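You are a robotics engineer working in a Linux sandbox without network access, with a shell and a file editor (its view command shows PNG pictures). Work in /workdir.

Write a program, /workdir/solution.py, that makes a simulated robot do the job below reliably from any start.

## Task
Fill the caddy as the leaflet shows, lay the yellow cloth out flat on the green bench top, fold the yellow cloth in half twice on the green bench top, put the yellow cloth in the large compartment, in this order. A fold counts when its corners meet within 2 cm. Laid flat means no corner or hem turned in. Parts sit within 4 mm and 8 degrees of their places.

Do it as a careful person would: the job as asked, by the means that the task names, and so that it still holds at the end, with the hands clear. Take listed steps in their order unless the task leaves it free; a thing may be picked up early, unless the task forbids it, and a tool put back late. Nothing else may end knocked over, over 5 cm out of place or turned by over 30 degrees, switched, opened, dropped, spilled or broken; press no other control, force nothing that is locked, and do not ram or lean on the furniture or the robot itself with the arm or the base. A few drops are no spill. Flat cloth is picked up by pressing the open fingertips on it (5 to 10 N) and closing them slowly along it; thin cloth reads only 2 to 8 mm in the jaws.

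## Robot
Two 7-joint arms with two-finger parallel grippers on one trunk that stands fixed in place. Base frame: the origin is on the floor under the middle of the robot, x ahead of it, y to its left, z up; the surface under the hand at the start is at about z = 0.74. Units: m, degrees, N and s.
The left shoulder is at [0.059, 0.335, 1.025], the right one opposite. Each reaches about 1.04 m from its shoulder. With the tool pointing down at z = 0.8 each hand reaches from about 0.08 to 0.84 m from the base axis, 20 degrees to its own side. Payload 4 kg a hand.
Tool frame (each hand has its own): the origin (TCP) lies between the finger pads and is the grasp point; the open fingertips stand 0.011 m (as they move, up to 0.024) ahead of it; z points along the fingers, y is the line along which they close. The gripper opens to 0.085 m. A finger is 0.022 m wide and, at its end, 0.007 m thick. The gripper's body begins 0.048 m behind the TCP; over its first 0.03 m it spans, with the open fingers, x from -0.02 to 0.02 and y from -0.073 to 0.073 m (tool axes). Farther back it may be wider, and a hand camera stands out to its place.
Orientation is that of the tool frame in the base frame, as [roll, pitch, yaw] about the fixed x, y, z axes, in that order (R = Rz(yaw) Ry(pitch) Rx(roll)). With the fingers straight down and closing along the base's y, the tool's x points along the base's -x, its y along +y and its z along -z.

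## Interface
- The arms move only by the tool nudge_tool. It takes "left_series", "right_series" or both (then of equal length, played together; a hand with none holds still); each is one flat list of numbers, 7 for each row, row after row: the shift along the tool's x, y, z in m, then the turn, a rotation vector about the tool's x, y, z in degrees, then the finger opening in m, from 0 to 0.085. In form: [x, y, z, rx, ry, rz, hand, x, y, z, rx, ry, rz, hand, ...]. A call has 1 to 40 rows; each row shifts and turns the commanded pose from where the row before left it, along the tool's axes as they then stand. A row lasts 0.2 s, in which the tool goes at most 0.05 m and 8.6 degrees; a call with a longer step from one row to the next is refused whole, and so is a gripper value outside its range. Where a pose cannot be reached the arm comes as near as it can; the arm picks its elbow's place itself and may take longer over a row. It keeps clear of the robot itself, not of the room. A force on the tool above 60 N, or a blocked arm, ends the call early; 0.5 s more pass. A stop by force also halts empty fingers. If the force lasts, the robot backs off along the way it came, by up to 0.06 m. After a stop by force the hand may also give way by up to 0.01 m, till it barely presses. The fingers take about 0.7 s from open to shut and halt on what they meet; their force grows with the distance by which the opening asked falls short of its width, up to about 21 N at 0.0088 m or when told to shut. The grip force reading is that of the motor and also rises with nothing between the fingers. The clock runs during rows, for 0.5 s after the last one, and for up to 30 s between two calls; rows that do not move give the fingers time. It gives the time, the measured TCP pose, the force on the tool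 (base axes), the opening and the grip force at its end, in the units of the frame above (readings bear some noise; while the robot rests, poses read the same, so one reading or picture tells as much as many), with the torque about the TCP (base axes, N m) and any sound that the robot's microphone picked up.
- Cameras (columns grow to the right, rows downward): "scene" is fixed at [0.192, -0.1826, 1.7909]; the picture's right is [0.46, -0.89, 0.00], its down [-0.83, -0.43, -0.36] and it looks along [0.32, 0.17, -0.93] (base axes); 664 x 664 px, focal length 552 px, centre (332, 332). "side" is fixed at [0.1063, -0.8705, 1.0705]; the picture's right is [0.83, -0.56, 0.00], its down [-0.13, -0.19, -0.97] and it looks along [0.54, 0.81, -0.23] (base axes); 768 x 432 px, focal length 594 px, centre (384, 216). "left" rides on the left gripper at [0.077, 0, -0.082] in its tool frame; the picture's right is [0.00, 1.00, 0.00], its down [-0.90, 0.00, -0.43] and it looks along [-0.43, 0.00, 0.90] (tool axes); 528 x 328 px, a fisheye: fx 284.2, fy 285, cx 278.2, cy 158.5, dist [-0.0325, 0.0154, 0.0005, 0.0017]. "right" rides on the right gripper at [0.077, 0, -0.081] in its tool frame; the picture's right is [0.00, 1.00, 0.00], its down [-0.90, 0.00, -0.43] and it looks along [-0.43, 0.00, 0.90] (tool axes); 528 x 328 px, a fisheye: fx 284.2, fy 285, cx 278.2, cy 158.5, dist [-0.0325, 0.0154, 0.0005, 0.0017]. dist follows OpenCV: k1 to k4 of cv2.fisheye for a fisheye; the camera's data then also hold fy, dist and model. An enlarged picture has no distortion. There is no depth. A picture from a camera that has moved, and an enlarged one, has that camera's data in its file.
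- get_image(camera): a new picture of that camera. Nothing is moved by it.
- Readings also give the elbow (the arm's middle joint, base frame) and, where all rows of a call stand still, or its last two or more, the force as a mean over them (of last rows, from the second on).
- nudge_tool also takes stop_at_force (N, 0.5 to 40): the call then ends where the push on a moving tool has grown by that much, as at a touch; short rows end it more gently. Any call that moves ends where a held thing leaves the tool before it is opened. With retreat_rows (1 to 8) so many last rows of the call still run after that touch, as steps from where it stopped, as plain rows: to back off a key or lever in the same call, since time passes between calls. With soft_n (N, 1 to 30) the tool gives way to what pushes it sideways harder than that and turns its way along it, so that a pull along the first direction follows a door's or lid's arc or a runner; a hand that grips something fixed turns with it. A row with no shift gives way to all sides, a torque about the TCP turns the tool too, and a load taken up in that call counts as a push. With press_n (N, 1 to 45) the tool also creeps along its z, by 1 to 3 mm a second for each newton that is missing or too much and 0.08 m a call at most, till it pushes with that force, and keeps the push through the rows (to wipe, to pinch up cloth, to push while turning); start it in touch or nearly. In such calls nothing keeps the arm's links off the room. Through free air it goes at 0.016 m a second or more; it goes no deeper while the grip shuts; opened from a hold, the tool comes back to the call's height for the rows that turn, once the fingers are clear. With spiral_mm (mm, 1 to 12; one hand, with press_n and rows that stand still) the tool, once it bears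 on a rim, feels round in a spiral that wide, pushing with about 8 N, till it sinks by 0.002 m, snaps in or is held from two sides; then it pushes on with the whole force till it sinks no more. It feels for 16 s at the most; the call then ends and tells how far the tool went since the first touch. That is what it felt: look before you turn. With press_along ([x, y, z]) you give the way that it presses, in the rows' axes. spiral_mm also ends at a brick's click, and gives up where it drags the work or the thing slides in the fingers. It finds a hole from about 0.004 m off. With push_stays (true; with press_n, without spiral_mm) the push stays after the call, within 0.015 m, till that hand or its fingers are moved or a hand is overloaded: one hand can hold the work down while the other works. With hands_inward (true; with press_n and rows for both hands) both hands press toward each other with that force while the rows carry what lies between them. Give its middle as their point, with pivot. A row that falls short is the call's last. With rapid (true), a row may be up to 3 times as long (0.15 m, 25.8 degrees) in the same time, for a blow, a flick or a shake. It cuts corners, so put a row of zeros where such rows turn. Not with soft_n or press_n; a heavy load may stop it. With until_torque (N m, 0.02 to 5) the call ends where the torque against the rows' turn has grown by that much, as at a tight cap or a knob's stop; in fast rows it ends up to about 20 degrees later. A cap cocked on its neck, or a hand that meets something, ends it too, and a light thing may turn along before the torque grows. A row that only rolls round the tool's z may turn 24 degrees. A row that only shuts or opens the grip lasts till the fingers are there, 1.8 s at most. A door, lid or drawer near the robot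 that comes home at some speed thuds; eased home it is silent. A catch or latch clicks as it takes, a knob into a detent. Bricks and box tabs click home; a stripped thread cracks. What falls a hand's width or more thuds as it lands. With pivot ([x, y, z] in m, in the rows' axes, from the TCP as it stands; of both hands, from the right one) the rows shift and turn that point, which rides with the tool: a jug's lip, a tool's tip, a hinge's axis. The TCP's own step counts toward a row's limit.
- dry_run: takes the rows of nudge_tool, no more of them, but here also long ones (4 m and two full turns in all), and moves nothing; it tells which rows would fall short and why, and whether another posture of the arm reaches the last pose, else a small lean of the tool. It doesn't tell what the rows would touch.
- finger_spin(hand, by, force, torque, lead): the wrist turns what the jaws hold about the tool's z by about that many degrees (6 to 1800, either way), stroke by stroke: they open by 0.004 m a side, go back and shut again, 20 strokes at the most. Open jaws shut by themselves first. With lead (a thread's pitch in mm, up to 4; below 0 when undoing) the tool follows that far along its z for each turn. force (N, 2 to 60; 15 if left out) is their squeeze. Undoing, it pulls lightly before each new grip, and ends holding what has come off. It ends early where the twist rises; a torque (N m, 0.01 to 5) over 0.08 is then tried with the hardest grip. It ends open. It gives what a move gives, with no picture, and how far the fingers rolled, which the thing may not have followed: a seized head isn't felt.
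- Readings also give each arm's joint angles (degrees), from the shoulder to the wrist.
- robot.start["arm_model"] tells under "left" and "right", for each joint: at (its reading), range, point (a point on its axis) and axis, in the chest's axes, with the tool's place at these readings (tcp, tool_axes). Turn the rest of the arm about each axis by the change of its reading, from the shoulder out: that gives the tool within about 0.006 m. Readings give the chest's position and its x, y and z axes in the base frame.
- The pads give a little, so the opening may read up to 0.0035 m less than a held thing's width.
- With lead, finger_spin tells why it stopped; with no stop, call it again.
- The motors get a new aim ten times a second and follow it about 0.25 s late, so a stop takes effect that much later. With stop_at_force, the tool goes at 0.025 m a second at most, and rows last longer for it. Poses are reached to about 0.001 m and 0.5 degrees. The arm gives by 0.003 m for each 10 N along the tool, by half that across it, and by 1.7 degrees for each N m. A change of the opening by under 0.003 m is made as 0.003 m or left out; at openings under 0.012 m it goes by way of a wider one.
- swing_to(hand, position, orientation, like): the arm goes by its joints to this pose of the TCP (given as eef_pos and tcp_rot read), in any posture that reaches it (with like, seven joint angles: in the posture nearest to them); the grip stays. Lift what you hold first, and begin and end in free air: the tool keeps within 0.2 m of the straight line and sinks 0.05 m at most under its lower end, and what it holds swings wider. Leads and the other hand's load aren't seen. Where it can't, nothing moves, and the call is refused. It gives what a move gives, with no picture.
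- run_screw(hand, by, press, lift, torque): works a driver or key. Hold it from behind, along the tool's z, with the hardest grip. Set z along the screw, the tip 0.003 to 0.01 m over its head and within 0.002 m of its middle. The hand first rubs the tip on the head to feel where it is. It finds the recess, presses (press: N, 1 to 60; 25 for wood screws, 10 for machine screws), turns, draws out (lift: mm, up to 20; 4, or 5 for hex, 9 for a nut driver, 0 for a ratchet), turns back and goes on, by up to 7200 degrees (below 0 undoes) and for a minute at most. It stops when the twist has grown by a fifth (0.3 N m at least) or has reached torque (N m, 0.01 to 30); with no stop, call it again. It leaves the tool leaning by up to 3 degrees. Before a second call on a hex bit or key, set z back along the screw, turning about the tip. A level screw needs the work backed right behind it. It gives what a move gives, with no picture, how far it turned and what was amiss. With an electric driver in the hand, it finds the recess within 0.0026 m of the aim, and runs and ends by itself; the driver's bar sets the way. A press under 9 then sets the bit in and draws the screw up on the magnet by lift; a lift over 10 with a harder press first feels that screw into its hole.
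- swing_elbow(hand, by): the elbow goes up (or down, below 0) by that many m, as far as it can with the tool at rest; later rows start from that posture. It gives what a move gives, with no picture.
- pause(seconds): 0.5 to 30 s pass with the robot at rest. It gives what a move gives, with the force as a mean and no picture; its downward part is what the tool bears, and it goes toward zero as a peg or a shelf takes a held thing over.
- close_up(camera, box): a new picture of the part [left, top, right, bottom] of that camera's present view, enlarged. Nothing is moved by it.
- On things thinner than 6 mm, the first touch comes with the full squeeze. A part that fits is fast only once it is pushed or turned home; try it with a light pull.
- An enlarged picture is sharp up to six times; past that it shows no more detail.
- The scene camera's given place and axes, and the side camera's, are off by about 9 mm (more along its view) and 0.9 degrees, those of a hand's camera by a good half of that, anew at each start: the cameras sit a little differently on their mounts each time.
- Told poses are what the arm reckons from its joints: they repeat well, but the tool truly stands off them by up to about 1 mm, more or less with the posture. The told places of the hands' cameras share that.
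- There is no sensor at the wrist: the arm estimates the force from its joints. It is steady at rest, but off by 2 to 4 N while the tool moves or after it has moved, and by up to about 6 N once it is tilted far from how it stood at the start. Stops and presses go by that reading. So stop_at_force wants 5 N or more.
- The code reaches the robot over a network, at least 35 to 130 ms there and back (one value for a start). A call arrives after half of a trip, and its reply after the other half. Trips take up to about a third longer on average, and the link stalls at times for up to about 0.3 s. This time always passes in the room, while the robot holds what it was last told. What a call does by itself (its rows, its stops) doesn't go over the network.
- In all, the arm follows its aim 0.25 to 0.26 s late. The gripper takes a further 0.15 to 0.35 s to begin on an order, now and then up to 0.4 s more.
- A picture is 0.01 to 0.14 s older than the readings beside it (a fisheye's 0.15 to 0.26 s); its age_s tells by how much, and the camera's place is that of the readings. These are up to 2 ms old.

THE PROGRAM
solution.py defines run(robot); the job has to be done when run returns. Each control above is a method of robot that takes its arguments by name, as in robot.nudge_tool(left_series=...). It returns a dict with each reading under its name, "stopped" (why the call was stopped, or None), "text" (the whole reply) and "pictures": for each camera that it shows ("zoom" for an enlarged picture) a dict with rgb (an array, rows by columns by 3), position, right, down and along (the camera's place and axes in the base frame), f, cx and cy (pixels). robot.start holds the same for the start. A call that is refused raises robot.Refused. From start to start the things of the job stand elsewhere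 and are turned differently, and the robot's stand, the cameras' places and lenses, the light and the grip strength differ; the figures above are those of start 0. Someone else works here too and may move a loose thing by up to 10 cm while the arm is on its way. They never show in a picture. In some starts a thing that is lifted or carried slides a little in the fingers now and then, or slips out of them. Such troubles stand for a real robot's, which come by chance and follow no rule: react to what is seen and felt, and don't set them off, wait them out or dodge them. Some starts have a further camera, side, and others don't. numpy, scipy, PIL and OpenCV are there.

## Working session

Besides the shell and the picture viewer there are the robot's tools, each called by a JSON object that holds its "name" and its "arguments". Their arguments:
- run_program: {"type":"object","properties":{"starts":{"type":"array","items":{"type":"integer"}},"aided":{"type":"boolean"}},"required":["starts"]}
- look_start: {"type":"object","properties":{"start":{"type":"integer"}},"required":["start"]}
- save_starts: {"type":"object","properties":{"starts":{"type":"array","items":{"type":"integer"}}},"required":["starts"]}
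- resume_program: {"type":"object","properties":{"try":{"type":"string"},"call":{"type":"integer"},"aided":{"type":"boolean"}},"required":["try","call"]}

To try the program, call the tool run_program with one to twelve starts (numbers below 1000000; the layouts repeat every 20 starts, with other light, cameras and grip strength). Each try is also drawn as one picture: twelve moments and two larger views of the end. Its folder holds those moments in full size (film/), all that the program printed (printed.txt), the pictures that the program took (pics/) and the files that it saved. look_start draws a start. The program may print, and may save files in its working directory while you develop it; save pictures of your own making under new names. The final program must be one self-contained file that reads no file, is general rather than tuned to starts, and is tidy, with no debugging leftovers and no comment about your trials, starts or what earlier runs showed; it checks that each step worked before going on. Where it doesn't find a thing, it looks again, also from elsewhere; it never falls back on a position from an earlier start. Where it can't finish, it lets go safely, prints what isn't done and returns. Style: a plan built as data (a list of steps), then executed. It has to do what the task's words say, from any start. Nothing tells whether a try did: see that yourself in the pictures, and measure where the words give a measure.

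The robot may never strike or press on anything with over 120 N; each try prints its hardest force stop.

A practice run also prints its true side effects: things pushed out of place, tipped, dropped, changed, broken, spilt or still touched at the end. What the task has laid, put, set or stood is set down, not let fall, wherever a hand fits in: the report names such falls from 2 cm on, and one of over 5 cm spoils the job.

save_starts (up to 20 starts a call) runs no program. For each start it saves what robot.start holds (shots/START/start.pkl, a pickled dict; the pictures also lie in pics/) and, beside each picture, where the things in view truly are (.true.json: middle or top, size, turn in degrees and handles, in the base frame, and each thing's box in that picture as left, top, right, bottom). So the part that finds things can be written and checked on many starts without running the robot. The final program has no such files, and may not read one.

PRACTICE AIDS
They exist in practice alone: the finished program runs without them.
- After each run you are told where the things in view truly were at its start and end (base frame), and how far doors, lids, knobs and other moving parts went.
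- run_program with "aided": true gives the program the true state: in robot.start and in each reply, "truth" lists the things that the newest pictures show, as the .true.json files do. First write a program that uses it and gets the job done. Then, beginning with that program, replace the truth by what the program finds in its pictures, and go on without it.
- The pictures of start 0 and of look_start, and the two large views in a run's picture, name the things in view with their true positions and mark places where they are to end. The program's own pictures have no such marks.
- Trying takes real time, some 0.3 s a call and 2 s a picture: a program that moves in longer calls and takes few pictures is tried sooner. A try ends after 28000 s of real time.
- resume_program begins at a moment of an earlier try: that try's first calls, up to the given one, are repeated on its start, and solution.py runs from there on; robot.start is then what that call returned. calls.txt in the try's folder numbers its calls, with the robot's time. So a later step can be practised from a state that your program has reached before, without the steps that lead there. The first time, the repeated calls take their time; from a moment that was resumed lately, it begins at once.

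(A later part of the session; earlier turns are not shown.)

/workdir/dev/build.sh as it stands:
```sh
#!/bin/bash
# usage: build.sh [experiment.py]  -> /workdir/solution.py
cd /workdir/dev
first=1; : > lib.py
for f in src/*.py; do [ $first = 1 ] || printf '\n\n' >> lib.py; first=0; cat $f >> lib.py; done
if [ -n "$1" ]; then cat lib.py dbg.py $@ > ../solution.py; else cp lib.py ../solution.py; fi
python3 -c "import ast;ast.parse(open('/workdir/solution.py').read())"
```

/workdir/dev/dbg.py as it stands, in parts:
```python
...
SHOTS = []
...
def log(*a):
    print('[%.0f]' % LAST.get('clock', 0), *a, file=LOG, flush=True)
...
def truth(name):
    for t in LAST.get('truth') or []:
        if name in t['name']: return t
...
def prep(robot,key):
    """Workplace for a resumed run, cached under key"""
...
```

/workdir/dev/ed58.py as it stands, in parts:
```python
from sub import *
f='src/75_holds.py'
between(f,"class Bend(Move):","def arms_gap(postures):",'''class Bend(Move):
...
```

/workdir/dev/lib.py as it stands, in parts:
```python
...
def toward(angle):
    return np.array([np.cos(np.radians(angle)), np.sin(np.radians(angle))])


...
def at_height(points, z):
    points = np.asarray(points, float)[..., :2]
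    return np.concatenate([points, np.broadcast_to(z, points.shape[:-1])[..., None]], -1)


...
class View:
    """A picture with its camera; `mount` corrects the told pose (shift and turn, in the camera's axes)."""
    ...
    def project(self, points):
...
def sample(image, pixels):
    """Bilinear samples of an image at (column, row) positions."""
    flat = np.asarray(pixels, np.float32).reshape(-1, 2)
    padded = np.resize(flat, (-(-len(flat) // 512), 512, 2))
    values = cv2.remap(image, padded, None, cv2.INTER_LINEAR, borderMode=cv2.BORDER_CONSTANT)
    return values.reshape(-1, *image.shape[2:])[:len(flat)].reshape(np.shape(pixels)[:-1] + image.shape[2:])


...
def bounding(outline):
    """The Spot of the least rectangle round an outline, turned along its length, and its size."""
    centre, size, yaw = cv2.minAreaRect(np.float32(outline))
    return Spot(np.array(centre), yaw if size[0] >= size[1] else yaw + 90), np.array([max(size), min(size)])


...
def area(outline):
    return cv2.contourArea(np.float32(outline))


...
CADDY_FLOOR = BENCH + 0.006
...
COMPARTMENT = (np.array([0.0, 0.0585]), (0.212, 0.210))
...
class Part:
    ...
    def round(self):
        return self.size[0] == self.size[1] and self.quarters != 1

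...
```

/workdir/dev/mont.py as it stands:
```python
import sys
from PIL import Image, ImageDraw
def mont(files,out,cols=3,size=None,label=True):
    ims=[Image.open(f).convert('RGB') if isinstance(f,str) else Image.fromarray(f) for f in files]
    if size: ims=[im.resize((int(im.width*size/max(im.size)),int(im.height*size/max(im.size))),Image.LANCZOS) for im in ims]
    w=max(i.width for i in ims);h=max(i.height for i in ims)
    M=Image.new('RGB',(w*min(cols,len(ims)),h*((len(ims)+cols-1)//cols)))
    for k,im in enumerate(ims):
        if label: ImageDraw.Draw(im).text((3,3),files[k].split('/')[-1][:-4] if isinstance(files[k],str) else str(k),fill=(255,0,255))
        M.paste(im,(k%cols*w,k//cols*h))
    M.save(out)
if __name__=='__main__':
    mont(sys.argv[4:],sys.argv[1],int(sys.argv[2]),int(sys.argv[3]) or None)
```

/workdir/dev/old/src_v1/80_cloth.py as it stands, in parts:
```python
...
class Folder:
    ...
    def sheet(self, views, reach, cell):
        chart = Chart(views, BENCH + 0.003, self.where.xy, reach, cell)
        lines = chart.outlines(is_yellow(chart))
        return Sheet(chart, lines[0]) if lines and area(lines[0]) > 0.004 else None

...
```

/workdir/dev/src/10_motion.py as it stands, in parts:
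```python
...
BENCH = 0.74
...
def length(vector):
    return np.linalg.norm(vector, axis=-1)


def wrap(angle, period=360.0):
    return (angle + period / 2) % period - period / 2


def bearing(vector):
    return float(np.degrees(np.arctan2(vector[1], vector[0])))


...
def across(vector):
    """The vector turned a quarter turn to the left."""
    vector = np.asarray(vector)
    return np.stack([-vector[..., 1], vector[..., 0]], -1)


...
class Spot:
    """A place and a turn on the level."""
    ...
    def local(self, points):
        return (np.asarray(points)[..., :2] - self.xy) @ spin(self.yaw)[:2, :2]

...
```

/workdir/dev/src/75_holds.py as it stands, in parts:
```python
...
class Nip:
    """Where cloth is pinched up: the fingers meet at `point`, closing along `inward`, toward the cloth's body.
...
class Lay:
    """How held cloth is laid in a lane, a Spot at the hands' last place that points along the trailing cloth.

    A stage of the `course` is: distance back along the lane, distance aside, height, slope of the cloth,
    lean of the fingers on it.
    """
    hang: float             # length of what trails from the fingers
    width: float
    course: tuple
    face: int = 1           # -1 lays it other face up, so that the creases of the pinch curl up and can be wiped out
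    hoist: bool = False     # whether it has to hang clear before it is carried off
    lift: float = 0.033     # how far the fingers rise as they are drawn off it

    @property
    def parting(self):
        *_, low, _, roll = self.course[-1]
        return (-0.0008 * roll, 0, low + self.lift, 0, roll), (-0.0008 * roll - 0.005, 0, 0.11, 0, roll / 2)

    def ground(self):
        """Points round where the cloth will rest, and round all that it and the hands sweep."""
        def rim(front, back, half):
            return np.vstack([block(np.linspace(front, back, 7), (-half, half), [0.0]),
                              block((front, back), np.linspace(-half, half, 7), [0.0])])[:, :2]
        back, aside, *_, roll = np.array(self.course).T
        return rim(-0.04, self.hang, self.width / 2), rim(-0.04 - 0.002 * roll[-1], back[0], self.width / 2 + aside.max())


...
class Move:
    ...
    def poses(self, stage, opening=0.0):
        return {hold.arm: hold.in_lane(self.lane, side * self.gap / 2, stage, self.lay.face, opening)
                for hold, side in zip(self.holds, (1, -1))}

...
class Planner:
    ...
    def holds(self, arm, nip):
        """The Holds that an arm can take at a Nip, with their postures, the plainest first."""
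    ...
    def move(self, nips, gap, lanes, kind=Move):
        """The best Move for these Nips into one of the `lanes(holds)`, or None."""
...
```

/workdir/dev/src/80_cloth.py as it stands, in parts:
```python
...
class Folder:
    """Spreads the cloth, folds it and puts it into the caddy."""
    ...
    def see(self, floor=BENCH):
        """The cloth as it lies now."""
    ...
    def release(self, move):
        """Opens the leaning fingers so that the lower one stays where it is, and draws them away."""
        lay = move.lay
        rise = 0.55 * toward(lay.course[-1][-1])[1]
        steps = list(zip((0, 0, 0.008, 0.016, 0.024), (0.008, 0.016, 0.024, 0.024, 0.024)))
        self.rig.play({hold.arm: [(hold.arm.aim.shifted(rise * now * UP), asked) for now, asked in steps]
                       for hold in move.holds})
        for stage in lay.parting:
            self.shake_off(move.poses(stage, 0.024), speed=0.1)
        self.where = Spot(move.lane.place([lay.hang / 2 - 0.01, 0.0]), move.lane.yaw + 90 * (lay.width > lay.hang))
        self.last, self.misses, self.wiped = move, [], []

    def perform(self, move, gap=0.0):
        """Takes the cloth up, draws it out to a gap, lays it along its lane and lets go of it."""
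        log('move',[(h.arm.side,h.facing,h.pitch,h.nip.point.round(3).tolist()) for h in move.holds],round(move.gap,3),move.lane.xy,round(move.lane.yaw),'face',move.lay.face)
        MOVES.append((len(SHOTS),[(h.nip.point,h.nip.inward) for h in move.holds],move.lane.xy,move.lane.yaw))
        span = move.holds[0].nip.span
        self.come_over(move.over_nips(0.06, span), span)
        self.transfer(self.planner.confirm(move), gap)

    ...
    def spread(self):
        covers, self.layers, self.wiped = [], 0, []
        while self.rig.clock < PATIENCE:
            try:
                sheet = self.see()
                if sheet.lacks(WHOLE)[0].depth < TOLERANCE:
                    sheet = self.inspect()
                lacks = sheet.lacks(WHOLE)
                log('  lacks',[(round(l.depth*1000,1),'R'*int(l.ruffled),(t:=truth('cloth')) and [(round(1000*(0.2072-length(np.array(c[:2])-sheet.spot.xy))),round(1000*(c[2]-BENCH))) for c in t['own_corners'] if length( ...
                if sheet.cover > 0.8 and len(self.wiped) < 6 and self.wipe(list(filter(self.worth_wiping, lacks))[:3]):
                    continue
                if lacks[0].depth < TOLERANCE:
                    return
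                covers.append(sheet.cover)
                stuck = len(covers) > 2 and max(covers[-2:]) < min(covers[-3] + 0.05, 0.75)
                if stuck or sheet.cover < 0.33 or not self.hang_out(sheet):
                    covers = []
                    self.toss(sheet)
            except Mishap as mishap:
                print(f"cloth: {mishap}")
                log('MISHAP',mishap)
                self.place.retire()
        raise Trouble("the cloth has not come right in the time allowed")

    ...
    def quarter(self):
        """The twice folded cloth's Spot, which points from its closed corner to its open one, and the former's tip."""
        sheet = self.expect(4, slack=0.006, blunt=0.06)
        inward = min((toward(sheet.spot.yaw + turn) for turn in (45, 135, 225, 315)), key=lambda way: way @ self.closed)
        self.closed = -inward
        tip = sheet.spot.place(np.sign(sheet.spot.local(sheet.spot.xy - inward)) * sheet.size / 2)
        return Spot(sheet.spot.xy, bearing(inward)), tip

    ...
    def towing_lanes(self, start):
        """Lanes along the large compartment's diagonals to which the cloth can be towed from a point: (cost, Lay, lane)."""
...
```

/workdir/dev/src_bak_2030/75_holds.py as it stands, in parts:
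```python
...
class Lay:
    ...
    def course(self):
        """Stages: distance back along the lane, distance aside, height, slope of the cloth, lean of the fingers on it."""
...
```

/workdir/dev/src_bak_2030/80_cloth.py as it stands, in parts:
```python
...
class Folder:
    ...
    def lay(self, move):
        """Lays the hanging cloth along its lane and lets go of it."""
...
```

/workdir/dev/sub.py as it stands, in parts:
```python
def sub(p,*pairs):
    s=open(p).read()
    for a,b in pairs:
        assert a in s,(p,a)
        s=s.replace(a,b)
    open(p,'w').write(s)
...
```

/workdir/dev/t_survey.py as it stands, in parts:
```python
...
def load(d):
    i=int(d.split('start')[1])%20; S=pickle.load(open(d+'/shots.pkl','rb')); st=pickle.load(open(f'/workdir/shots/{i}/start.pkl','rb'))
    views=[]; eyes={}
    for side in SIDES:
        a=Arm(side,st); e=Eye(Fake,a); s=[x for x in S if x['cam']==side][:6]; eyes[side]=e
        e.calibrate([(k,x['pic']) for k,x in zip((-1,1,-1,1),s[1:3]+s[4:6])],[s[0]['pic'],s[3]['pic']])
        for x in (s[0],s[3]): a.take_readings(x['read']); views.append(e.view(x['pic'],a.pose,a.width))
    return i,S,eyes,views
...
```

View /workdir/my/a.png

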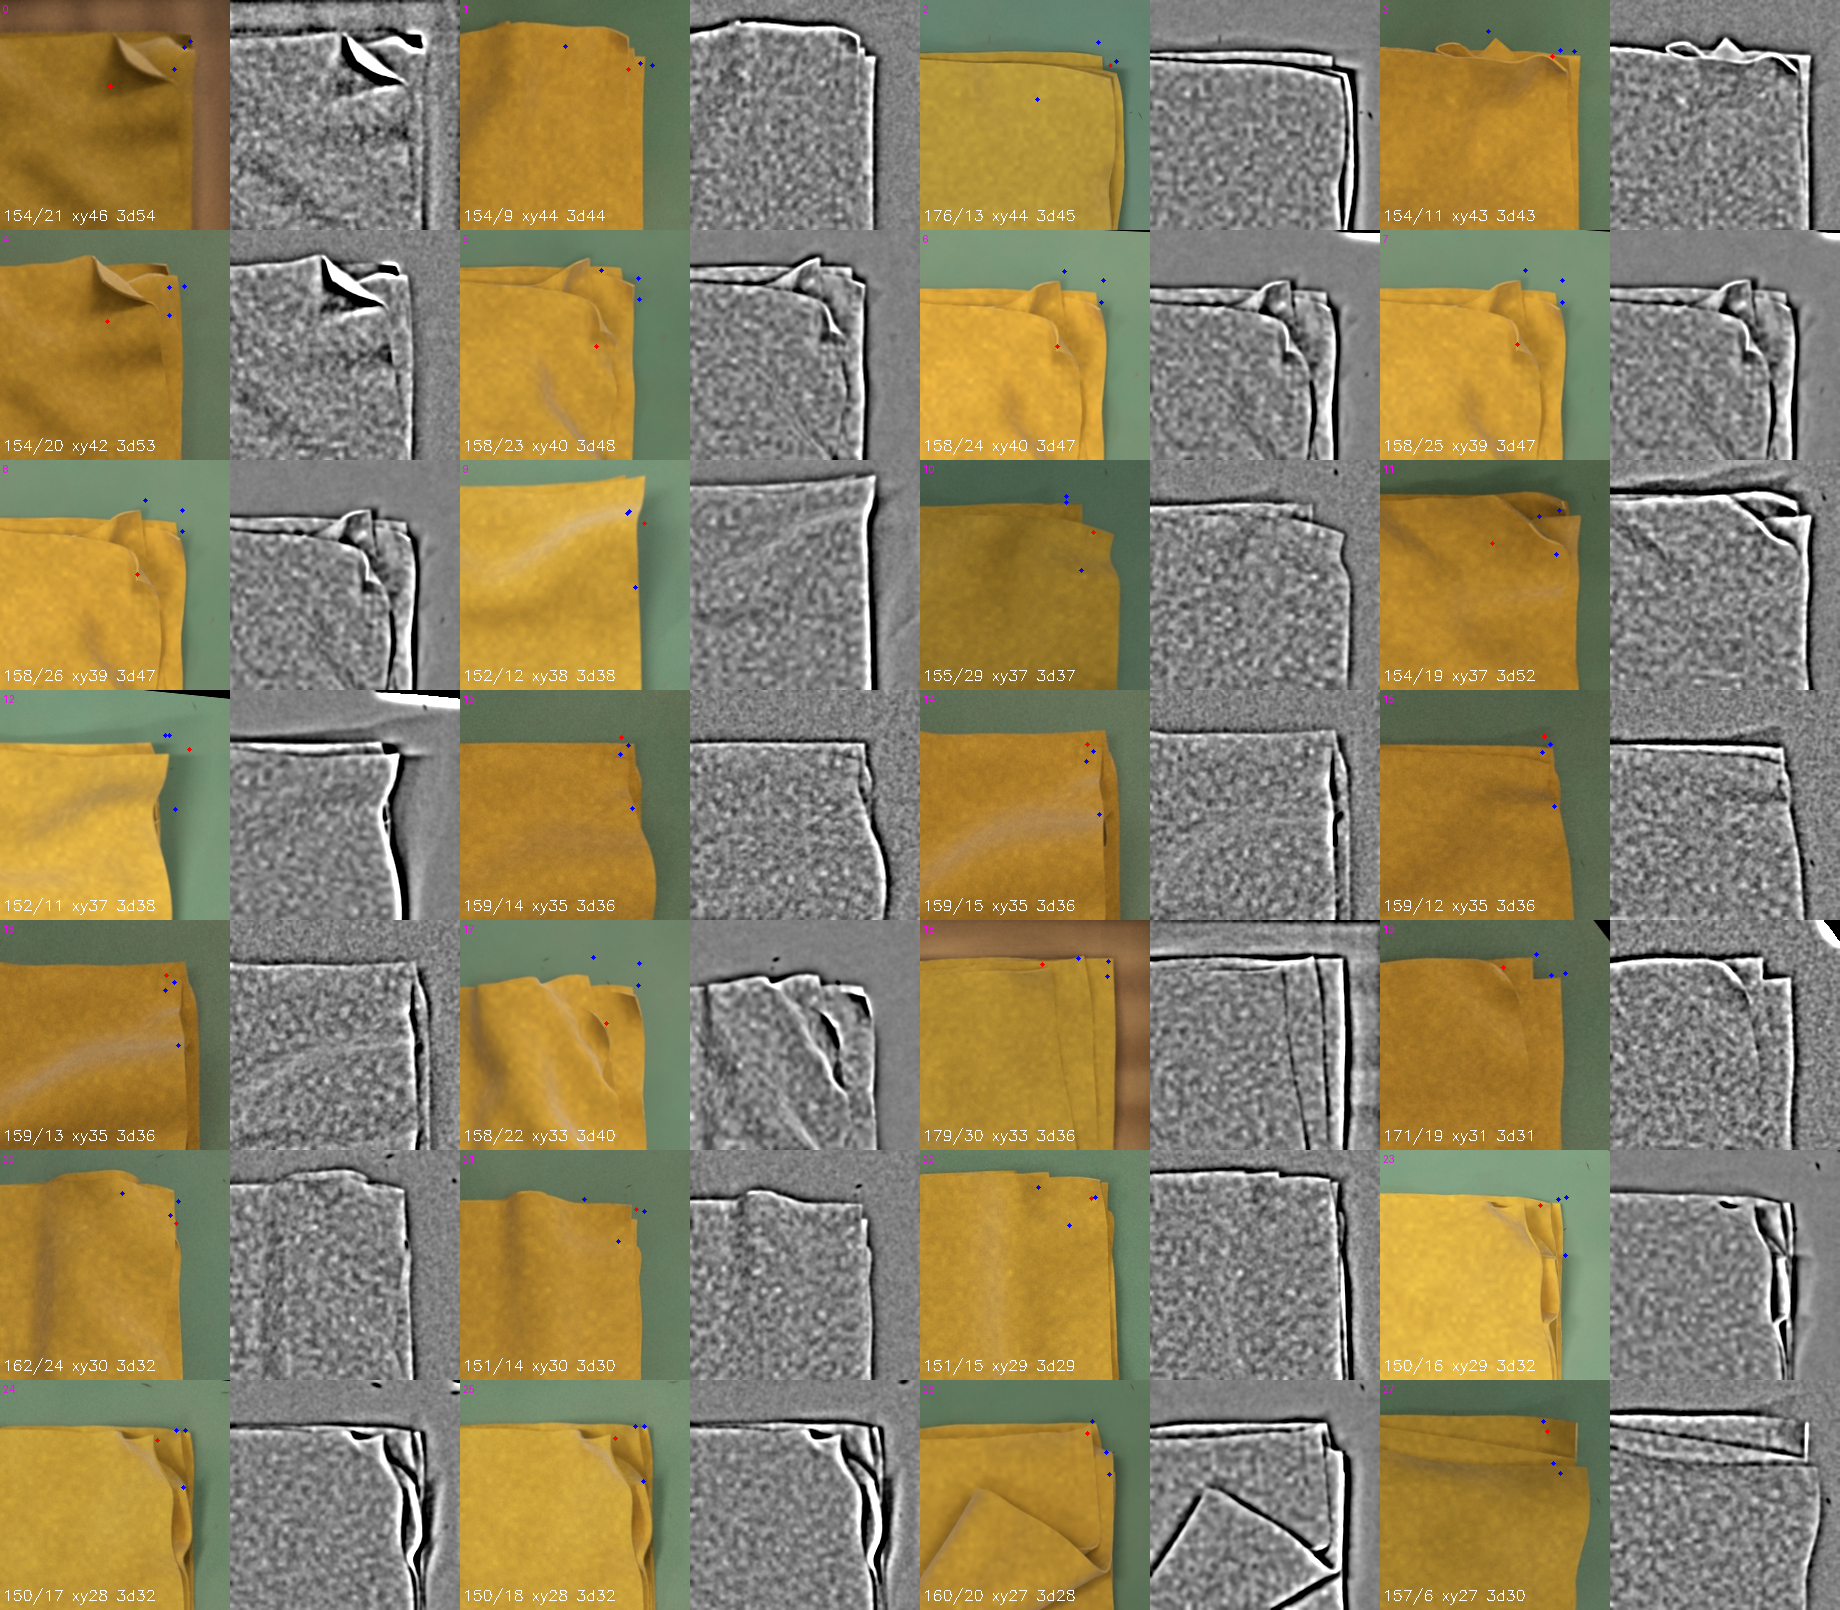

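```bash
cd /workdir/dev; cat > t_stk3.py <<'E'
import pickle,numpy as np,sys,cv2
from lib import *
rows=pickle.load(open('cache/stacks.pkl','rb'))
rows=[r for r in rows if r['size'][0]<0.1665 and r['fill']>0.90]
rows.sort(key=lambda r:r['xy'])
def seams(light,inner,cell):
    """strength of straight lines per cell, in units of the grain"""
    k=int(0.009/cell); x,y=np.meshgrid(*[np.arange(-k,k+1)*cell]*2); res=[]
    for a in range(0,180,10):
        u,v=x*toward(a)[0]+y*toward(a)[1], -x*toward(a)[1]+y*toward(a)[0]
        g=np.exp(-0.5*((u/0.005)**2+(v/0.0007)**2))
        e=g*(1-(v/0.0007)**2); e-=g*e.sum()/g.sum(); o=g*v/0.0007
        r=[cv2.filter2D(light,-1,np.float32(f)) for f in (e,o)]
        res.append(np.hypot(*[q/np.median(np.abs(q[inner])) for q in r]))
    return np.max(res,0)
for r in rows:
    v=View(r['pic']); sp,size=bounding(r['line']); cell=0.0005
    g=np.arange(-0.095,0.095,cell); P=np.dstack(np.meshgrid(g,g)); z=(0.746 if r['caddy'] else 0.74)+0.003
    W=at_height(sp.xy+P.reshape(-1,2),z)
    im=sample(v.rgb,v.project(W)).reshape(len(g),len(g),3).astype(np.float32)
    S=cv2.GaussianBlur(im,(0,0),1.5)
    m=np.uint8((S[...,2]<0.5*S[...,1])&(S[...,0]>1.1*S[...,1])&(S[...,0]<1.62*S[...,1])) if not r['caddy'] else np.uint8((S[...,2]<0.42*S[...,1])&(S[...,0]<1.5*S[...,1]))
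    c=max(cv2.findContours(m,cv2.RETR_EXTERNAL,cv2.CHAIN_APPROX_NONE)[0],key=cv2.contourArea)
    m=cv2.fillPoly(np.zeros_like(m),[cv2.convexHull(c)],1)
    d=cv2.distanceTransform(m,cv2.DIST_L2,5)*cell
    L=np.log(im[...,1]+4); s=seams(L,d>0.02,cell)
    print('%2d %2d'%(r['xy']*1000,r['d3']*1000),r['run'][:3],r['run'][-3:],'%2d'%r['i'],'C' if r['caddy'] else ' ',(r['size']*1000).round(),'%.3f'%r['fill'],'A %.2f'%(m.sum()*cell**2/area(r['line'])),*['%5.1f'%np.sort(s[d>t])[-20] for t in (0.011,0.014,0.017,0.02)])
E
python3 t_stk3.py
```

```text
 5 10 157 178 27 C [152. 151.] 0.956 A 0.98   8.5   8.5   8.5   8.5
 5  6 150 171 11   [153. 151.] 0.980 A 0.98   7.7   7.7   7.7   7.7
 5  7 150 171 13   [153. 151.] 0.965 A 0.99   7.3   7.3   7.3   7.3
 5  9 157 180 14   [156. 151.] 0.957 A 0.98   8.0   8.0   8.0   8.0
 5 14 150 171  8 C [152. 152.] 0.963 A 0.98   7.6   7.6   7.6   7.6
 6  9 150 161 15 C [151. 149.] 0.962 A 0.95   8.1   8.1   8.1   8.1
 6  7 150 171 14   [153. 151.] 0.957 A 1.00   6.9   6.8   6.8   6.8
 6  7 150 171 16   [152. 151.] 0.956 A 1.00   7.2   7.1   7.1   7.1
 6  7 150 171 17   [152. 151.] 0.955 A 1.00   7.2   6.9   6.9   6.9
 6  7 150 171 15   [152. 151.] 0.963 A 1.00   7.6   7.6   7.6   7.6
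 6  7 150 171 12   [152. 149.] 0.977 A 0.99   7.5   7.5   7.5   7.5
 6  9 157 178 29   [152. 151.] 0.963 A 0.96   8.1   8.0   8.0   8.0
 7 11 157 180 15 C [155. 149.] 0.970 A 0.99   7.0   7.0   7.0   7.0
 7  7 157 181 17 C [156. 155.] 0.950 A 1.00   7.2   7.2   7.2   7.2
 8 13 157 180 12   [153. 151.] 0.961 A 0.99   8.2   8.2   8.2   8.2
 9 12 150 165 14   [153. 153.] 0.962 A 0.95   7.1   7.1   7.1   7.1
 9 14 150 169 11   [152. 152.] 0.950 A 1.02   7.8   7.8   7.8   7.8
10 11 157 177 17   [150. 149.] 0.978 A 1.02  45.9   7.6   7.6   7.6
10 11 157 182 29 C [152. 150.] 0.977 A 0.95  11.5   7.2   7.1   6.9
10 12 150 169 13   [153. 151.] 0.964 A 0.99   7.3   7.3   7.3   7.3
10 22 150 168 23   [152. 149.] 0.950 A 1.03  20.1  20.1  16.3   8.1
10 16 157 173  7   [154. 154.] 0.951 A 1.03  48.8   8.0   7.7   7.6
10 23 150 165 12   [156. 152.] 0.937 A 1.00  19.9  14.4  11.6  10.0
11 21 145 149 17 C [162. 157.] 0.912 A 0.97   8.0   8.0   8.0   8.0
11 14 157 181 14   [155. 155.] 0.954 A 1.04  10.0   8.6   8.3   8.2
11 11 157 181 16   [158. 153.] 0.961 A 1.03 101.0  94.2   8.9   7.4
12 15 157 173  9   [154. 152.] 0.961 A 1.04   7.8   7.8   7.8   7.8
12 12 150 163 15   [152. 149.] 0.956 A 1.05  37.4  36.1  34.3  22.8
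12 13 157 179 11   [151. 150.] 0.961 A 1.00  64.8  22.5   8.3   8.0
12 12 150 163 16   [149. 147.] 0.953 A 1.05  32.8  31.9  30.1  28.6
12 12 150 163 17   [149. 147.] 0.957 A 1.05  33.6  33.4  29.7  27.2
12 13 157 177 19   [150. 149.] 0.968 A 1.00   8.6   7.9   7.4   7.4
13 15 157 175 15   [151. 150.] 0.973 A 0.98  62.5  51.8   9.0   8.8
14 18 157 175 12   [152. 150.] 0.960 A 1.03  95.7  89.7  89.7  30.3
14 19 157 172 27   [155. 152.] 0.939 A 1.03   8.2   7.7   7.7   7.7
15 20 150 170 10   [156. 152.] 0.954 A 0.99   7.2   7.2   7.2   7.2
15 16 157 182 12   [153. 151.] 0.966 A 1.00  37.6  36.9  27.8   7.7
15 18 145 157 30   [154. 151.] 0.946 A 1.06  30.6  12.0  11.4   9.9
16 16 158 154  3   [156. 153.] 0.945 A 1.01   7.4   7.4   7.4   7.4
16 30 158 154  1   [155. 151.] 0.961 A 1.00  23.9   7.6   7.4   7.4
16 24 145 149 15   [156. 151.] 0.951 A 1.00   8.3   8.3   8.1   8.1
16 30 158 154  0   [155. 152.] 0.960 A 1.03  12.3   7.9   7.9   7.9
17 25 145 149 16   [156. 152.] 0.960 A 0.98  52.0   8.7   7.6   7.6
17 17 145 153 21 C [153. 152.] 0.960 A 0.95   8.1   7.9   7.9   7.8
17 25 150 163 13   [152. 149.] 0.946 A 1.07   9.1   8.6   8.6   8.6
18 19 157 176 15   [154. 151.] 0.972 A 1.01   8.3   7.5   7.5   7.5
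18 21 157 176 16 C [157. 155.] 0.952 A 0.97   7.8   7.8   7.8   7.8
18 18 145 153 20 C [158. 150.] 0.940 A 0.95   7.6   7.4   7.3   7.3
19 19 150 170 12   [156. 152.] 0.958 A 0.97   7.1   7.0   7.0   7.0
19 24 150 168 11   [155. 152.] 0.916 A 1.06  24.6  24.6  24.6  24.6
19 24 150 168 12   [157. 154.] 0.915 A 1.04  60.6  58.7  58.7  58.7
19 20 157 177 20 C [160. 148.] 0.901 A 0.98  21.9   7.9   7.5   7.3
19 20 157 177 21 C [158. 155.] 0.907 A 0.98 147.1 126.3  73.6  10.6
19 24 157 172 25   [154. 153.] 0.938 A 1.02  68.0  15.4   7.6   7.6
19 20 157 174 20   [151. 151.] 0.968 A 0.97  14.6  10.2   7.5   7.5
20 25 157 174 18   [154. 151.] 0.964 A 0.99  81.1  81.1  79.3  42.1
22 30 145 148  8   [159. 150.] 0.926 A 1.06   7.7   7.6   7.6   7.6
22 30 145 148  9   [155. 151.] 0.947 A 1.05  23.3   7.7   7.2   7.2
22 24 157 173 10 C [158. 153.] 0.956 A 1.00  53.5  50.7  50.2  43.8
22 29 157 179 27   [156. 151.] 0.939 A 1.00  36.2  22.0  20.0  12.9
23 29 157 182 10   [152. 151.] 0.969 A 1.01  63.0  60.7  60.7  43.2
23 23 150 170 13 C [162. 158.] 0.938 A 0.93  83.1   8.9   7.3   7.3
23 29 157 179 28   [155. 149.] 0.951 A 1.01  24.0  17.6   9.8   7.4
25 30 157 179 25   [153. 151.] 0.960 A 1.00  44.7   8.7   7.0   7.0
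26 27 150 164 14   [160. 151.] 0.910 A 1.03  12.1   8.3   8.3   8.3
26 27 150 164 15   [156. 153.] 0.904 A 1.05  20.4  15.2  15.2  15.2
27 27 145 151 16 C [159. 159.] 0.913 A 0.99  20.8  11.2   8.5   7.6
27 39 145 150 19 C [158. 154.] 0.937 A 0.96  52.5  30.0  28.8  14.6
27 30 145 157  6   [158. 151.] 0.928 A 1.06  37.8  34.4  27.4  16.4
27 30 145 157  7   [153. 152.] 0.953 A 1.05  22.5  18.8  14.7  12.2
27 28 150 160 19   [155. 152.] 0.921 A 1.06  55.0  53.4  49.7  47.2
27 28 150 160 20   [151. 149.] 0.946 A 1.05 104.2  80.5  61.6  52.6
28 32 145 150 18   [151. 150.] 0.955 A 0.98  75.0  46.5  39.9   9.8
28 32 145 150 17   [150. 148.] 0.976 A 0.99  82.2  48.9  26.2   7.1
29 32 145 150 16   [151. 149.] 0.968 A 1.01  72.5  49.4  13.3   7.0
29 29 145 151 15   [153. 153.] 0.941 A 1.05   9.0   7.4   7.0   7.0
30 30 145 151 14   [156. 151.] 0.935 A 1.00   9.2   8.6   8.4   8.4
30 32 150 162 24   [155. 148.] 0.943 A 1.06   8.2   8.2   8.2   8.2
31 33 157 178 15   [163. 153.] 0.945 A 1.06   8.1   8.0   8.0   8.0
31 33 157 178 16   [163. 154.] 0.940 A 1.05   7.6   7.6   7.6   7.6
31 31 150 171 19   [156. 150.] 0.963 A 1.01  51.7  49.1  43.3  29.2
33 36 157 179 30 C [159. 154.] 0.933 A 0.94  41.3  41.3  40.1  23.8
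33 40 145 158 22   [153. 151.] 0.939 A 1.01  32.8  32.8  32.8  30.5
35 36 145 159 13   [153. 149.] 0.961 A 1.00  23.3  21.5  20.0  18.7
35 36 145 159 12   [155. 149.] 0.949 A 1.01  10.6  10.6  10.5   9.9
35 36 145 159 15   [153. 150.] 0.952 A 0.99  40.6  28.3  27.5   9.0
35 36 145 159 14   [156. 148.] 0.950 A 0.99  13.4  12.9  12.9   8.1
37 38 145 152 11   [152. 151.] 0.945 A 1.02  14.7   7.7   7.7   7.7
37 52 145 154 19   [151. 150.] 0.968 A 1.03  43.5  43.5  41.9  16.9
37 37 145 155 29   [158. 151.] 0.939 A 1.00   9.1   9.1   8.9   8.4
38 38 145 152 12   [155. 152.] 0.943 A 0.99   8.2   7.8   7.7   7.7
39 47 145 158 25   [154. 151.] 0.934 A 1.00  42.4  33.8  30.9  30.5
39 47 145 158 26   [154. 151.] 0.934 A 1.00  45.2  34.9  31.4  29.8
40 47 145 158 24   [154. 151.] 0.943 A 1.00  48.3  35.1  32.7  32.4
40 48 145 158 23   [155. 149.] 0.963 A 0.97  33.4  33.4  27.3  14.0
42 53 145 154 20   [157. 149.] 0.947 A 1.03  69.8  69.8  69.5  45.3
43 43 145 154 10   [158. 152.] 0.923 A 1.04  15.1   8.5   8.4   8.4
43 43 145 154 11   [154. 151.] 0.947 A 1.04  19.3   8.8   8.8   8.8
44 45 157 176 13   [156. 154.] 0.955 A 1.04  10.0   7.4   7.2   7.2
44 44 145 154  9   [158. 151.] 0.932 A 1.04   8.7   8.7   8.7   8.7
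46 54 145 154 21 C [154. 150.] 0.950 A 0.94  63.9  63.5  31.3  27.5
```

```bash
cd /workdir; for r in 152 153 154 155 156; do echo == $r; grep -v "astray\|SEE\|expect" runs/${r}_start154/log.txt | cut -c1-170 | head -24; done; for s in runs/157*; do echo $s $(sed -n '/STEP put the cloth in the large/,/STEP [sl]/p' $s/log.txt | grep "gathered\|laid\|MISHAP" | cut -c1-60 | sed 's/\[[0-9]*\] *//' | tr '\n' ' '); done; grep -n "TOWING_NIPS =" dev/src_bak_0540/80_cloth.py dev/src_bak_0353/*
```

```text
== 152
[786] apex 0.03 3 18 before [[1,6,3],[0,0,1],[2,16,27],[10,12,1]]
[786] move [('right', 1, 0, [0.617, 0.05])] 0.0 [ 0.6337 -0.3715] 467 face 1
[797]   gathered [0.0042] [0.0042]
[798]   lifted [] [0.0034]
[798] pinched [[1, 5, 3], [0, 0, 1], [2, 16, 27], [12, 10, 1]] xy 16 3d 30 top 50 shot 2 call 7
[808]   laid [0.0042] [ 0. -0.  3.]
[812] stowed [[4, 1, 17], [0, 0, 17], [8, 14, 33], [19, 5, 8]] xy 19 3d 28 top 36 shot 4 call 14
== 153
[786] mid 0.052 2 16 before [[1,6,3],[0,0,1],[2,16,27],[10,12,1]]
[786] move [('right', 1, 10, [0.671, 0.081])] 0.0 [ 0.5958 -0.3452] 434 face 1
[797]   gathered [0.0072] [0.0053]
[799]   lifted [] [0.0034]
[799] pinched [[1, 5, 3], [0, 0, 1], [5, 16, 26], [14, 10, 1]] xy 17 3d 30 top 76 shot 2 call 7
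[808]   laid [0.0034] [1. 1. 4.]
[813] stowed [[-4, 5, 11], [0, 0, 7], [-32, -8, 29], [-1, 16, 10]] xy 39 3d 43 top 36 shot 4 call 14
== 154
[786] apex 0.04 3 16 before [[1,6,3],[0,0,1],[2,16,27],[10,12,1]]
[786] move [('right', 1, 0, [0.624, 0.057])] 0.0 [ 0.6337 -0.3715] 467 face 1
[797]   gathered [0.0061] [0.0061]
[799]   lifted [] [0.0061]
[799] pinched [[1, 6, 3], [0, 0, 1], [1, 17, 27], [11, 11, 1]] xy 17 3d 31 top 53 shot 2 call 7
[809]   laid [0.0057] [-2.  1.  2.]
[813] stowed [[3, 4, 13], [0, 0, 13], [9, 20, 32], [19, 12, 7]] xy 22 3d 29 top 32 shot 4 call 14
== 155
[786] mid 0.03 3 18 before [[1,6,3],[0,0,1],[2,16,27],[10,12,1]]
[786] move [('right', 1, 0, [0.671, 0.059])] 0.0 [ 0.5958 -0.3452] 434 face 1
[796]   gathered [0.003] [0.0027]
[797]   lifted [] [0.0027]
[797] pinched [[2, 5, 3], [0, 0, 1], [-6, 13, 26], [13, 10, 1]] xy 19 3d 31 top 58 shot 2 call 7
[806]   laid [0.0027] [2. 1. 1.]
[811] stowed [[-1, 5, 10], [0, 0, 7], [-28, -5, 29], [6, 11, 9]] xy 37 3d 42 top 29 shot 4 call 14
== 156
[604] fold 1 along last trail None
[604] move [('right', 1, 0, [0.529, -0.024]), ('left', 1, 0, [0.53, 0.232])] 0.262 [0.48 0.08] 180 face 1
[626]   dry every row is in reach
[638]   gathered [0.0023, 0.0053] [0.0023, 0.0023]
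[639]   lifted [] [0.0023, 0.0023]
[649]   laid [0.0023, 0.0023] [-1. -2.  1.] [2. 0. 1.]
[669]   end shift 0.5 16 err -1.5
[669]   overhang -421.0 90.0 true centre [[-142.0, 65.0], [-144.0, 74.0], [148.0, 74.0], [135.0, 63.0]]
[669] slide left 1 0 [0.4195 0.081 ] [0.4375 0.528 ] 0
[687]   ! 28 nudge_tool stopped in row 2 (left hand): the held thing left the tool; the commanded pose is now the measured one {}
[691]   end shift 0.5 33 err -1.0
[691]   overhang 26.5 90.3 true centre [[-144.0, 67.0], [-146.0, 77.0], [131.0, 74.0], [142.0, 66.0]]
[691] flip -1 0 [0.4098 0.4013] 90
[705]   scooped 0.0027
[713]   laid 0.0027 [ 5.08 -3.28 -1.01]
[718] wipe [('left', 0, [0.431, 0.404])]
[730] wipe [('left', 0, [0.449, 0.405])]
[743] folded [[-4, 4, 3], [0, 0, 1], [-9, 2, 24], [-2, 13, 3]] xy 13 3d 24 top 24 shot 13 call 53
[743] slide left -1 0 [0.4312 0.4528] [0.4375 0.5854] -134
[776]   scooped 0.0046
[776] COUNT 0.0046 [[13, 2, -9], [5, -2, -23], [12, 0, 18], [12, 11, -10]]
[790]   scooped 0.0
[790] COUNT 0.0 [[11, 2, -45], [-16, -3, -53], [27, 1, -18], [6, 13, -44]]
[805]   scooped 0.0
runs/157_start172
runs/157_start173 gathered [0.0033] [0.0033] laid [0.0033] [1. 0. 1.]
runs/157_start174 gathered [0.0056] [0.0056] MISHAP put the cloth in the large compartment it slip
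runs/157_start175 gathered [0.0029] [0.0026] laid [0.0026] [-1. 0. -1.]
runs/157_start176 gathered [0.0035] [0.0035] laid [0.0035] [ 2. 2. -0.]
runs/157_start177 gathered [0.003] [0.003] laid [0.0027] [0. 0. 0.]
runs/157_start178
runs/157_start179 gathered [0.0024] [0.0024] MISHAP put the cloth in the large compartment the fin gathered [0.0041] [0.0036] laid [0.0036] [0. 2. 1.]
runs/157_start180 gathered [0.0035] [0.0035] laid [0.0035] [-1. 3. 3.]
runs/157_start181 gathered [0.0044] [0.0044] laid [0.004] [ 1. -1. 1.]
runs/157_start182 gathered [0.0041] [0.0029] MISHAP put the cloth in the large compartment it slipp
runs/157_start183
dev/src_bak_0540/80_cloth.py:18:TOWING_NIPS = ((0.034, 3), (0.042, 4), (0.03, 7), (0.048, 3))      # depth and lean, in the order in which they are tried
```

```bash
cd /workdir/dev; cp -r src src_bak_0650; cat > ed59.py <<'E'
from sub import *
sub('75_holds.py','''    lift: float = 0.033     # how far the fingers rise as they are drawn off it
''','''    lift: float = 0.033     # how far the fingers rise as they are drawn off it
    opening: float = 0.024  # how far they open to let it go
''')
sub('80_cloth.py','''        steps = list(zip((0, 0, 0.008, 0.016, 0.024), (0.008, 0.016, 0.024, 0.024, 0.024)))
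''','''        steps = lay.opening / 3 * np.array([(0, 1), (0, 2), (1, 3), (2, 3), (3, 3)])
''')
sub('80_cloth.py','move.poses(stage, 0.024), speed=0.1)','move.poses(stage, lay.opening), speed=0.1)')
E
cat sub.py; python3 ed59.py; cat > e55.py <<'E'
def report(robot,tag):
    robot.get_image(camera='scene'); t=truth('cloth')
    if t is None: log(tag,'unseen'); return
    c=np.array(t['own_corners']); lane=Spot(c[1,:2],bearing(c[:,:2].mean(0)-np.array(t['centre'][:2]))); q=np.int32(np.round(1000*np.c_[lane.local(c),c[:,2]-BENCH]))
    log(tag,q.tolist(),'xy',int(max(length((p-r)[:2]) for p in q for r in q)),'3d',int(max(length(p-r) for p in q for r in q)),'top',round(1000*(t['top_z']-BENCH)),'shot',len(SHOTS),'call',robot.n)
STOW = Lay(0.18, 0.21, opening=0.06, course=((0.3, 0, 0.055, 15, 0), (0.2, 0, 0.055, 15, 0), (0.1, 0, 0.045, 12, 0), (0, 0, 0.014, 0, 0)))
FAR_STOW = Lay(0.18, 0.21, opening=0.06, course=(*STOW.course[:2], (0.1, 0, 0.045, 15, 0), (0, 0, 0.014, 15, 0)))
def plan_tow(self, tip, inward):
    nip = Nip(tip + 0.024 * inward, across(inward), 90 + 8 * self.hand, span=0.084, still=0.0, wad=(0.0012, 0.02), press=6)
    return self.planner.move((nip,), 0.0, lambda _: self.towing_lanes(nip.point), Tow)
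Folder.plan_tow=plan_tow
@exp
def run(robot):
    place=prep(robot,'154'); F=Folder(place); F.where=Spot(np.array([0.67,0.1]),90.0); F.closed=toward(225); F.hand=1; F.layers=4
    p=F.pinch
    def pinch(m):
        report(robot,'before'); robot.get_image(camera=m.holds[0].arm.side); p(m); robot.get_image(camera=m.holds[0].arm.side); report(robot,'pinched')
    F.pinch=pinch
    spot,tip=F.quarter()
    F.perform(F.plan_tow(tip,toward(spot.yaw)))
    report(robot,'stowed'); log('rel',wrap(F.see(CADDY_FLOOR).spot.yaw-place.bench.caddy.yaw,90),place.bench.caddy.local(F.sheet.spot.xy)-COMPARTMENT[0],'hand',F.hand)
E
./build.sh e55.py; grep -n "def across" -A3 src/10_motion.py
```

```text
def sub(p,*pairs):
    s=open(p).read()
    for a,b in pairs:
        assert a in s,(p,a)
        s=s.replace(a,b)
    open(p,'w').write(s)
def between(p,a,b,new):
    s=open(p).read(); i=s.index(a); j=s.index(b,i+1) if b else len(s)
    open(p,'w').write(s[:i]+new+s[j:])
51:def across(vector):
52-    """The vector turned a quarter turn to the left."""
53-    vector = np.asarray(vector)
54-    return np.stack([-vector[..., 1], vector[..., 0]], -1)
Traceback (most recent call last):
  File "/workdir/dev/ed59.py", line 2, in <module>
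    sub('75_holds.py','''    lift: float = 0.033     # how far the fingers rise as they are drawn off it
    ~~~^^^^^^^^^^^^^^^^^^^^^^^^^^^^^^^^^^^^^^^^^^^^^^^^^^^^^^^^^^^^^^^^^^^^^^^^^^^^^^^^^^^^^^^^^^^^^^^^^
    ''','''    lift: float = 0.033     # how far the fingers rise as they are drawn off it
    ^^^^^^^^^^^^^^^^^^^^^^^^^^^^^^^^^^^^^^^^^^^^^^^^^^^^^^^^^^^^^^^^^^^^^^^^^^^^^^^^^^^^^^
        opening: float = 0.024  # how far they open to let it go
        ^^^^^^^^^^^^^^^^^^^^^^^^^^^^^^^^^^^^^^^^^^^^^^^^^^^^^^^^
    ''')
    ^^^^
  File "/workdir/dev/sub.py", line 2, in sub
    s=open(p).read()
      ~~~~^^^
FileNotFoundError: [Errno 2] No such file or directory: '75_holds.py'
```

{"name": "resume_program", "arguments": {"try": "151_start154", "call": 334, "aided": true}}

```text
start 154: the program crashed; ended at 786 s after 0 calls; force stops 0; side effects: none; picture: runs/159_start154/film.png
truly, at the start (base frame, m): wooden caddy middle [0.56, -0.269, 0.755], turned -118.0 degrees; divider middle [0.44, 0.359, 0.758], turned -98.0 degrees; cream shoe brush middle [0.553, 0.068, 0.759], turned 125.0 degrees; black shoe brush middle [0.518, 0.298, 0.759], turned -97.0 degrees; round dauber middle [0.484, 0.185, 0.758], turned 17.0 degrees; red wax tin middle [0.378, 0.358, 0.752], turned -162.0 degrees; yellow cloth middle [0.746, 0.346, 0.76], its own corners [[0.718, 0.352, 0.741], [0.755, 0.258, 0.742], [0.758, 0.422, 0.744], [0.704, 0.443, 0.742]], 26% lying open; green bench top top [0.68, 0.0, 0.74], turned -90.0 degrees; large compartment top [0.612, -0.297, 0.746], turned -118.0 degrees
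truly, at the end (base frame, m): wooden caddy middle [0.558, -0.268, 0.755], turned -118.0 degrees; divider middle [0.512, -0.242, 0.764], turned -118.0 degrees; cream shoe brush middle [0.493, -0.201, 0.765], turned 62.0 degrees; black shoe brush middle [0.448, -0.177, 0.765], turned -118.0 degrees; round dauber middle [0.448, -0.287, 0.764], turned -11.0 degrees; red wax tin middle [0.404, -0.263, 0.758], turned -168.0 degrees; yellow cloth middle [0.673, 0.104, 0.745], its own corners [[0.743, 0.167, 0.743], [0.749, 0.166, 0.741], [0.733, 0.169, 0.767], [0.738, 0.177, 0.741]], 26% lying open; green bench top top [0.68, 0.0, 0.74], turned -90.0 degrees; large compartment top [0.61, -0.295, 0.746], turned -118.0 degrees; shoe care set leaflet middle [0.904, 0.065, 0.873], turned -91.0 degrees
Traceback (most recent call last):
  File "solution.py", line 2991, in <module>
    STOW = Lay(0.18, 0.21, opening=0.06, course=((0.3, 0, 0.055, 15, 0), (0.2, 0, 0.055, 15, 0), (0.1, 0, 0.045, 12, 0), (0, 0, 0.014, 0, 0)))
TypeError: Lay.__init__() got an unexpected keyword argument 'opening'
```

```bash
cd /workdir; cat runs/159_start154/log.txt | cut -c1-220; cd dev; python3 -c "
import pickle
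from mont import mont
S=pickle.load(open('/workdir/runs/159_start154/shots.pkl','rb'))
mont([s['pic']['rgb'] for s in S[1:]],'/workdir/my/a.png',4,480)"
```

```text
Traceback (most recent call last):
  File "<string>", line 4, in <module>
    S=pickle.load(open('/workdir/runs/159_start154/shots.pkl','rb'))
                  ~~~~^^^^^^^^^^^^^^^^^^^^^^^^^^^^^^^^^^^^^^^^^^^^^
FileNotFoundError: [Errno 2] No such file or directory: '/workdir/runs/159_start154/shots.pkl'
```

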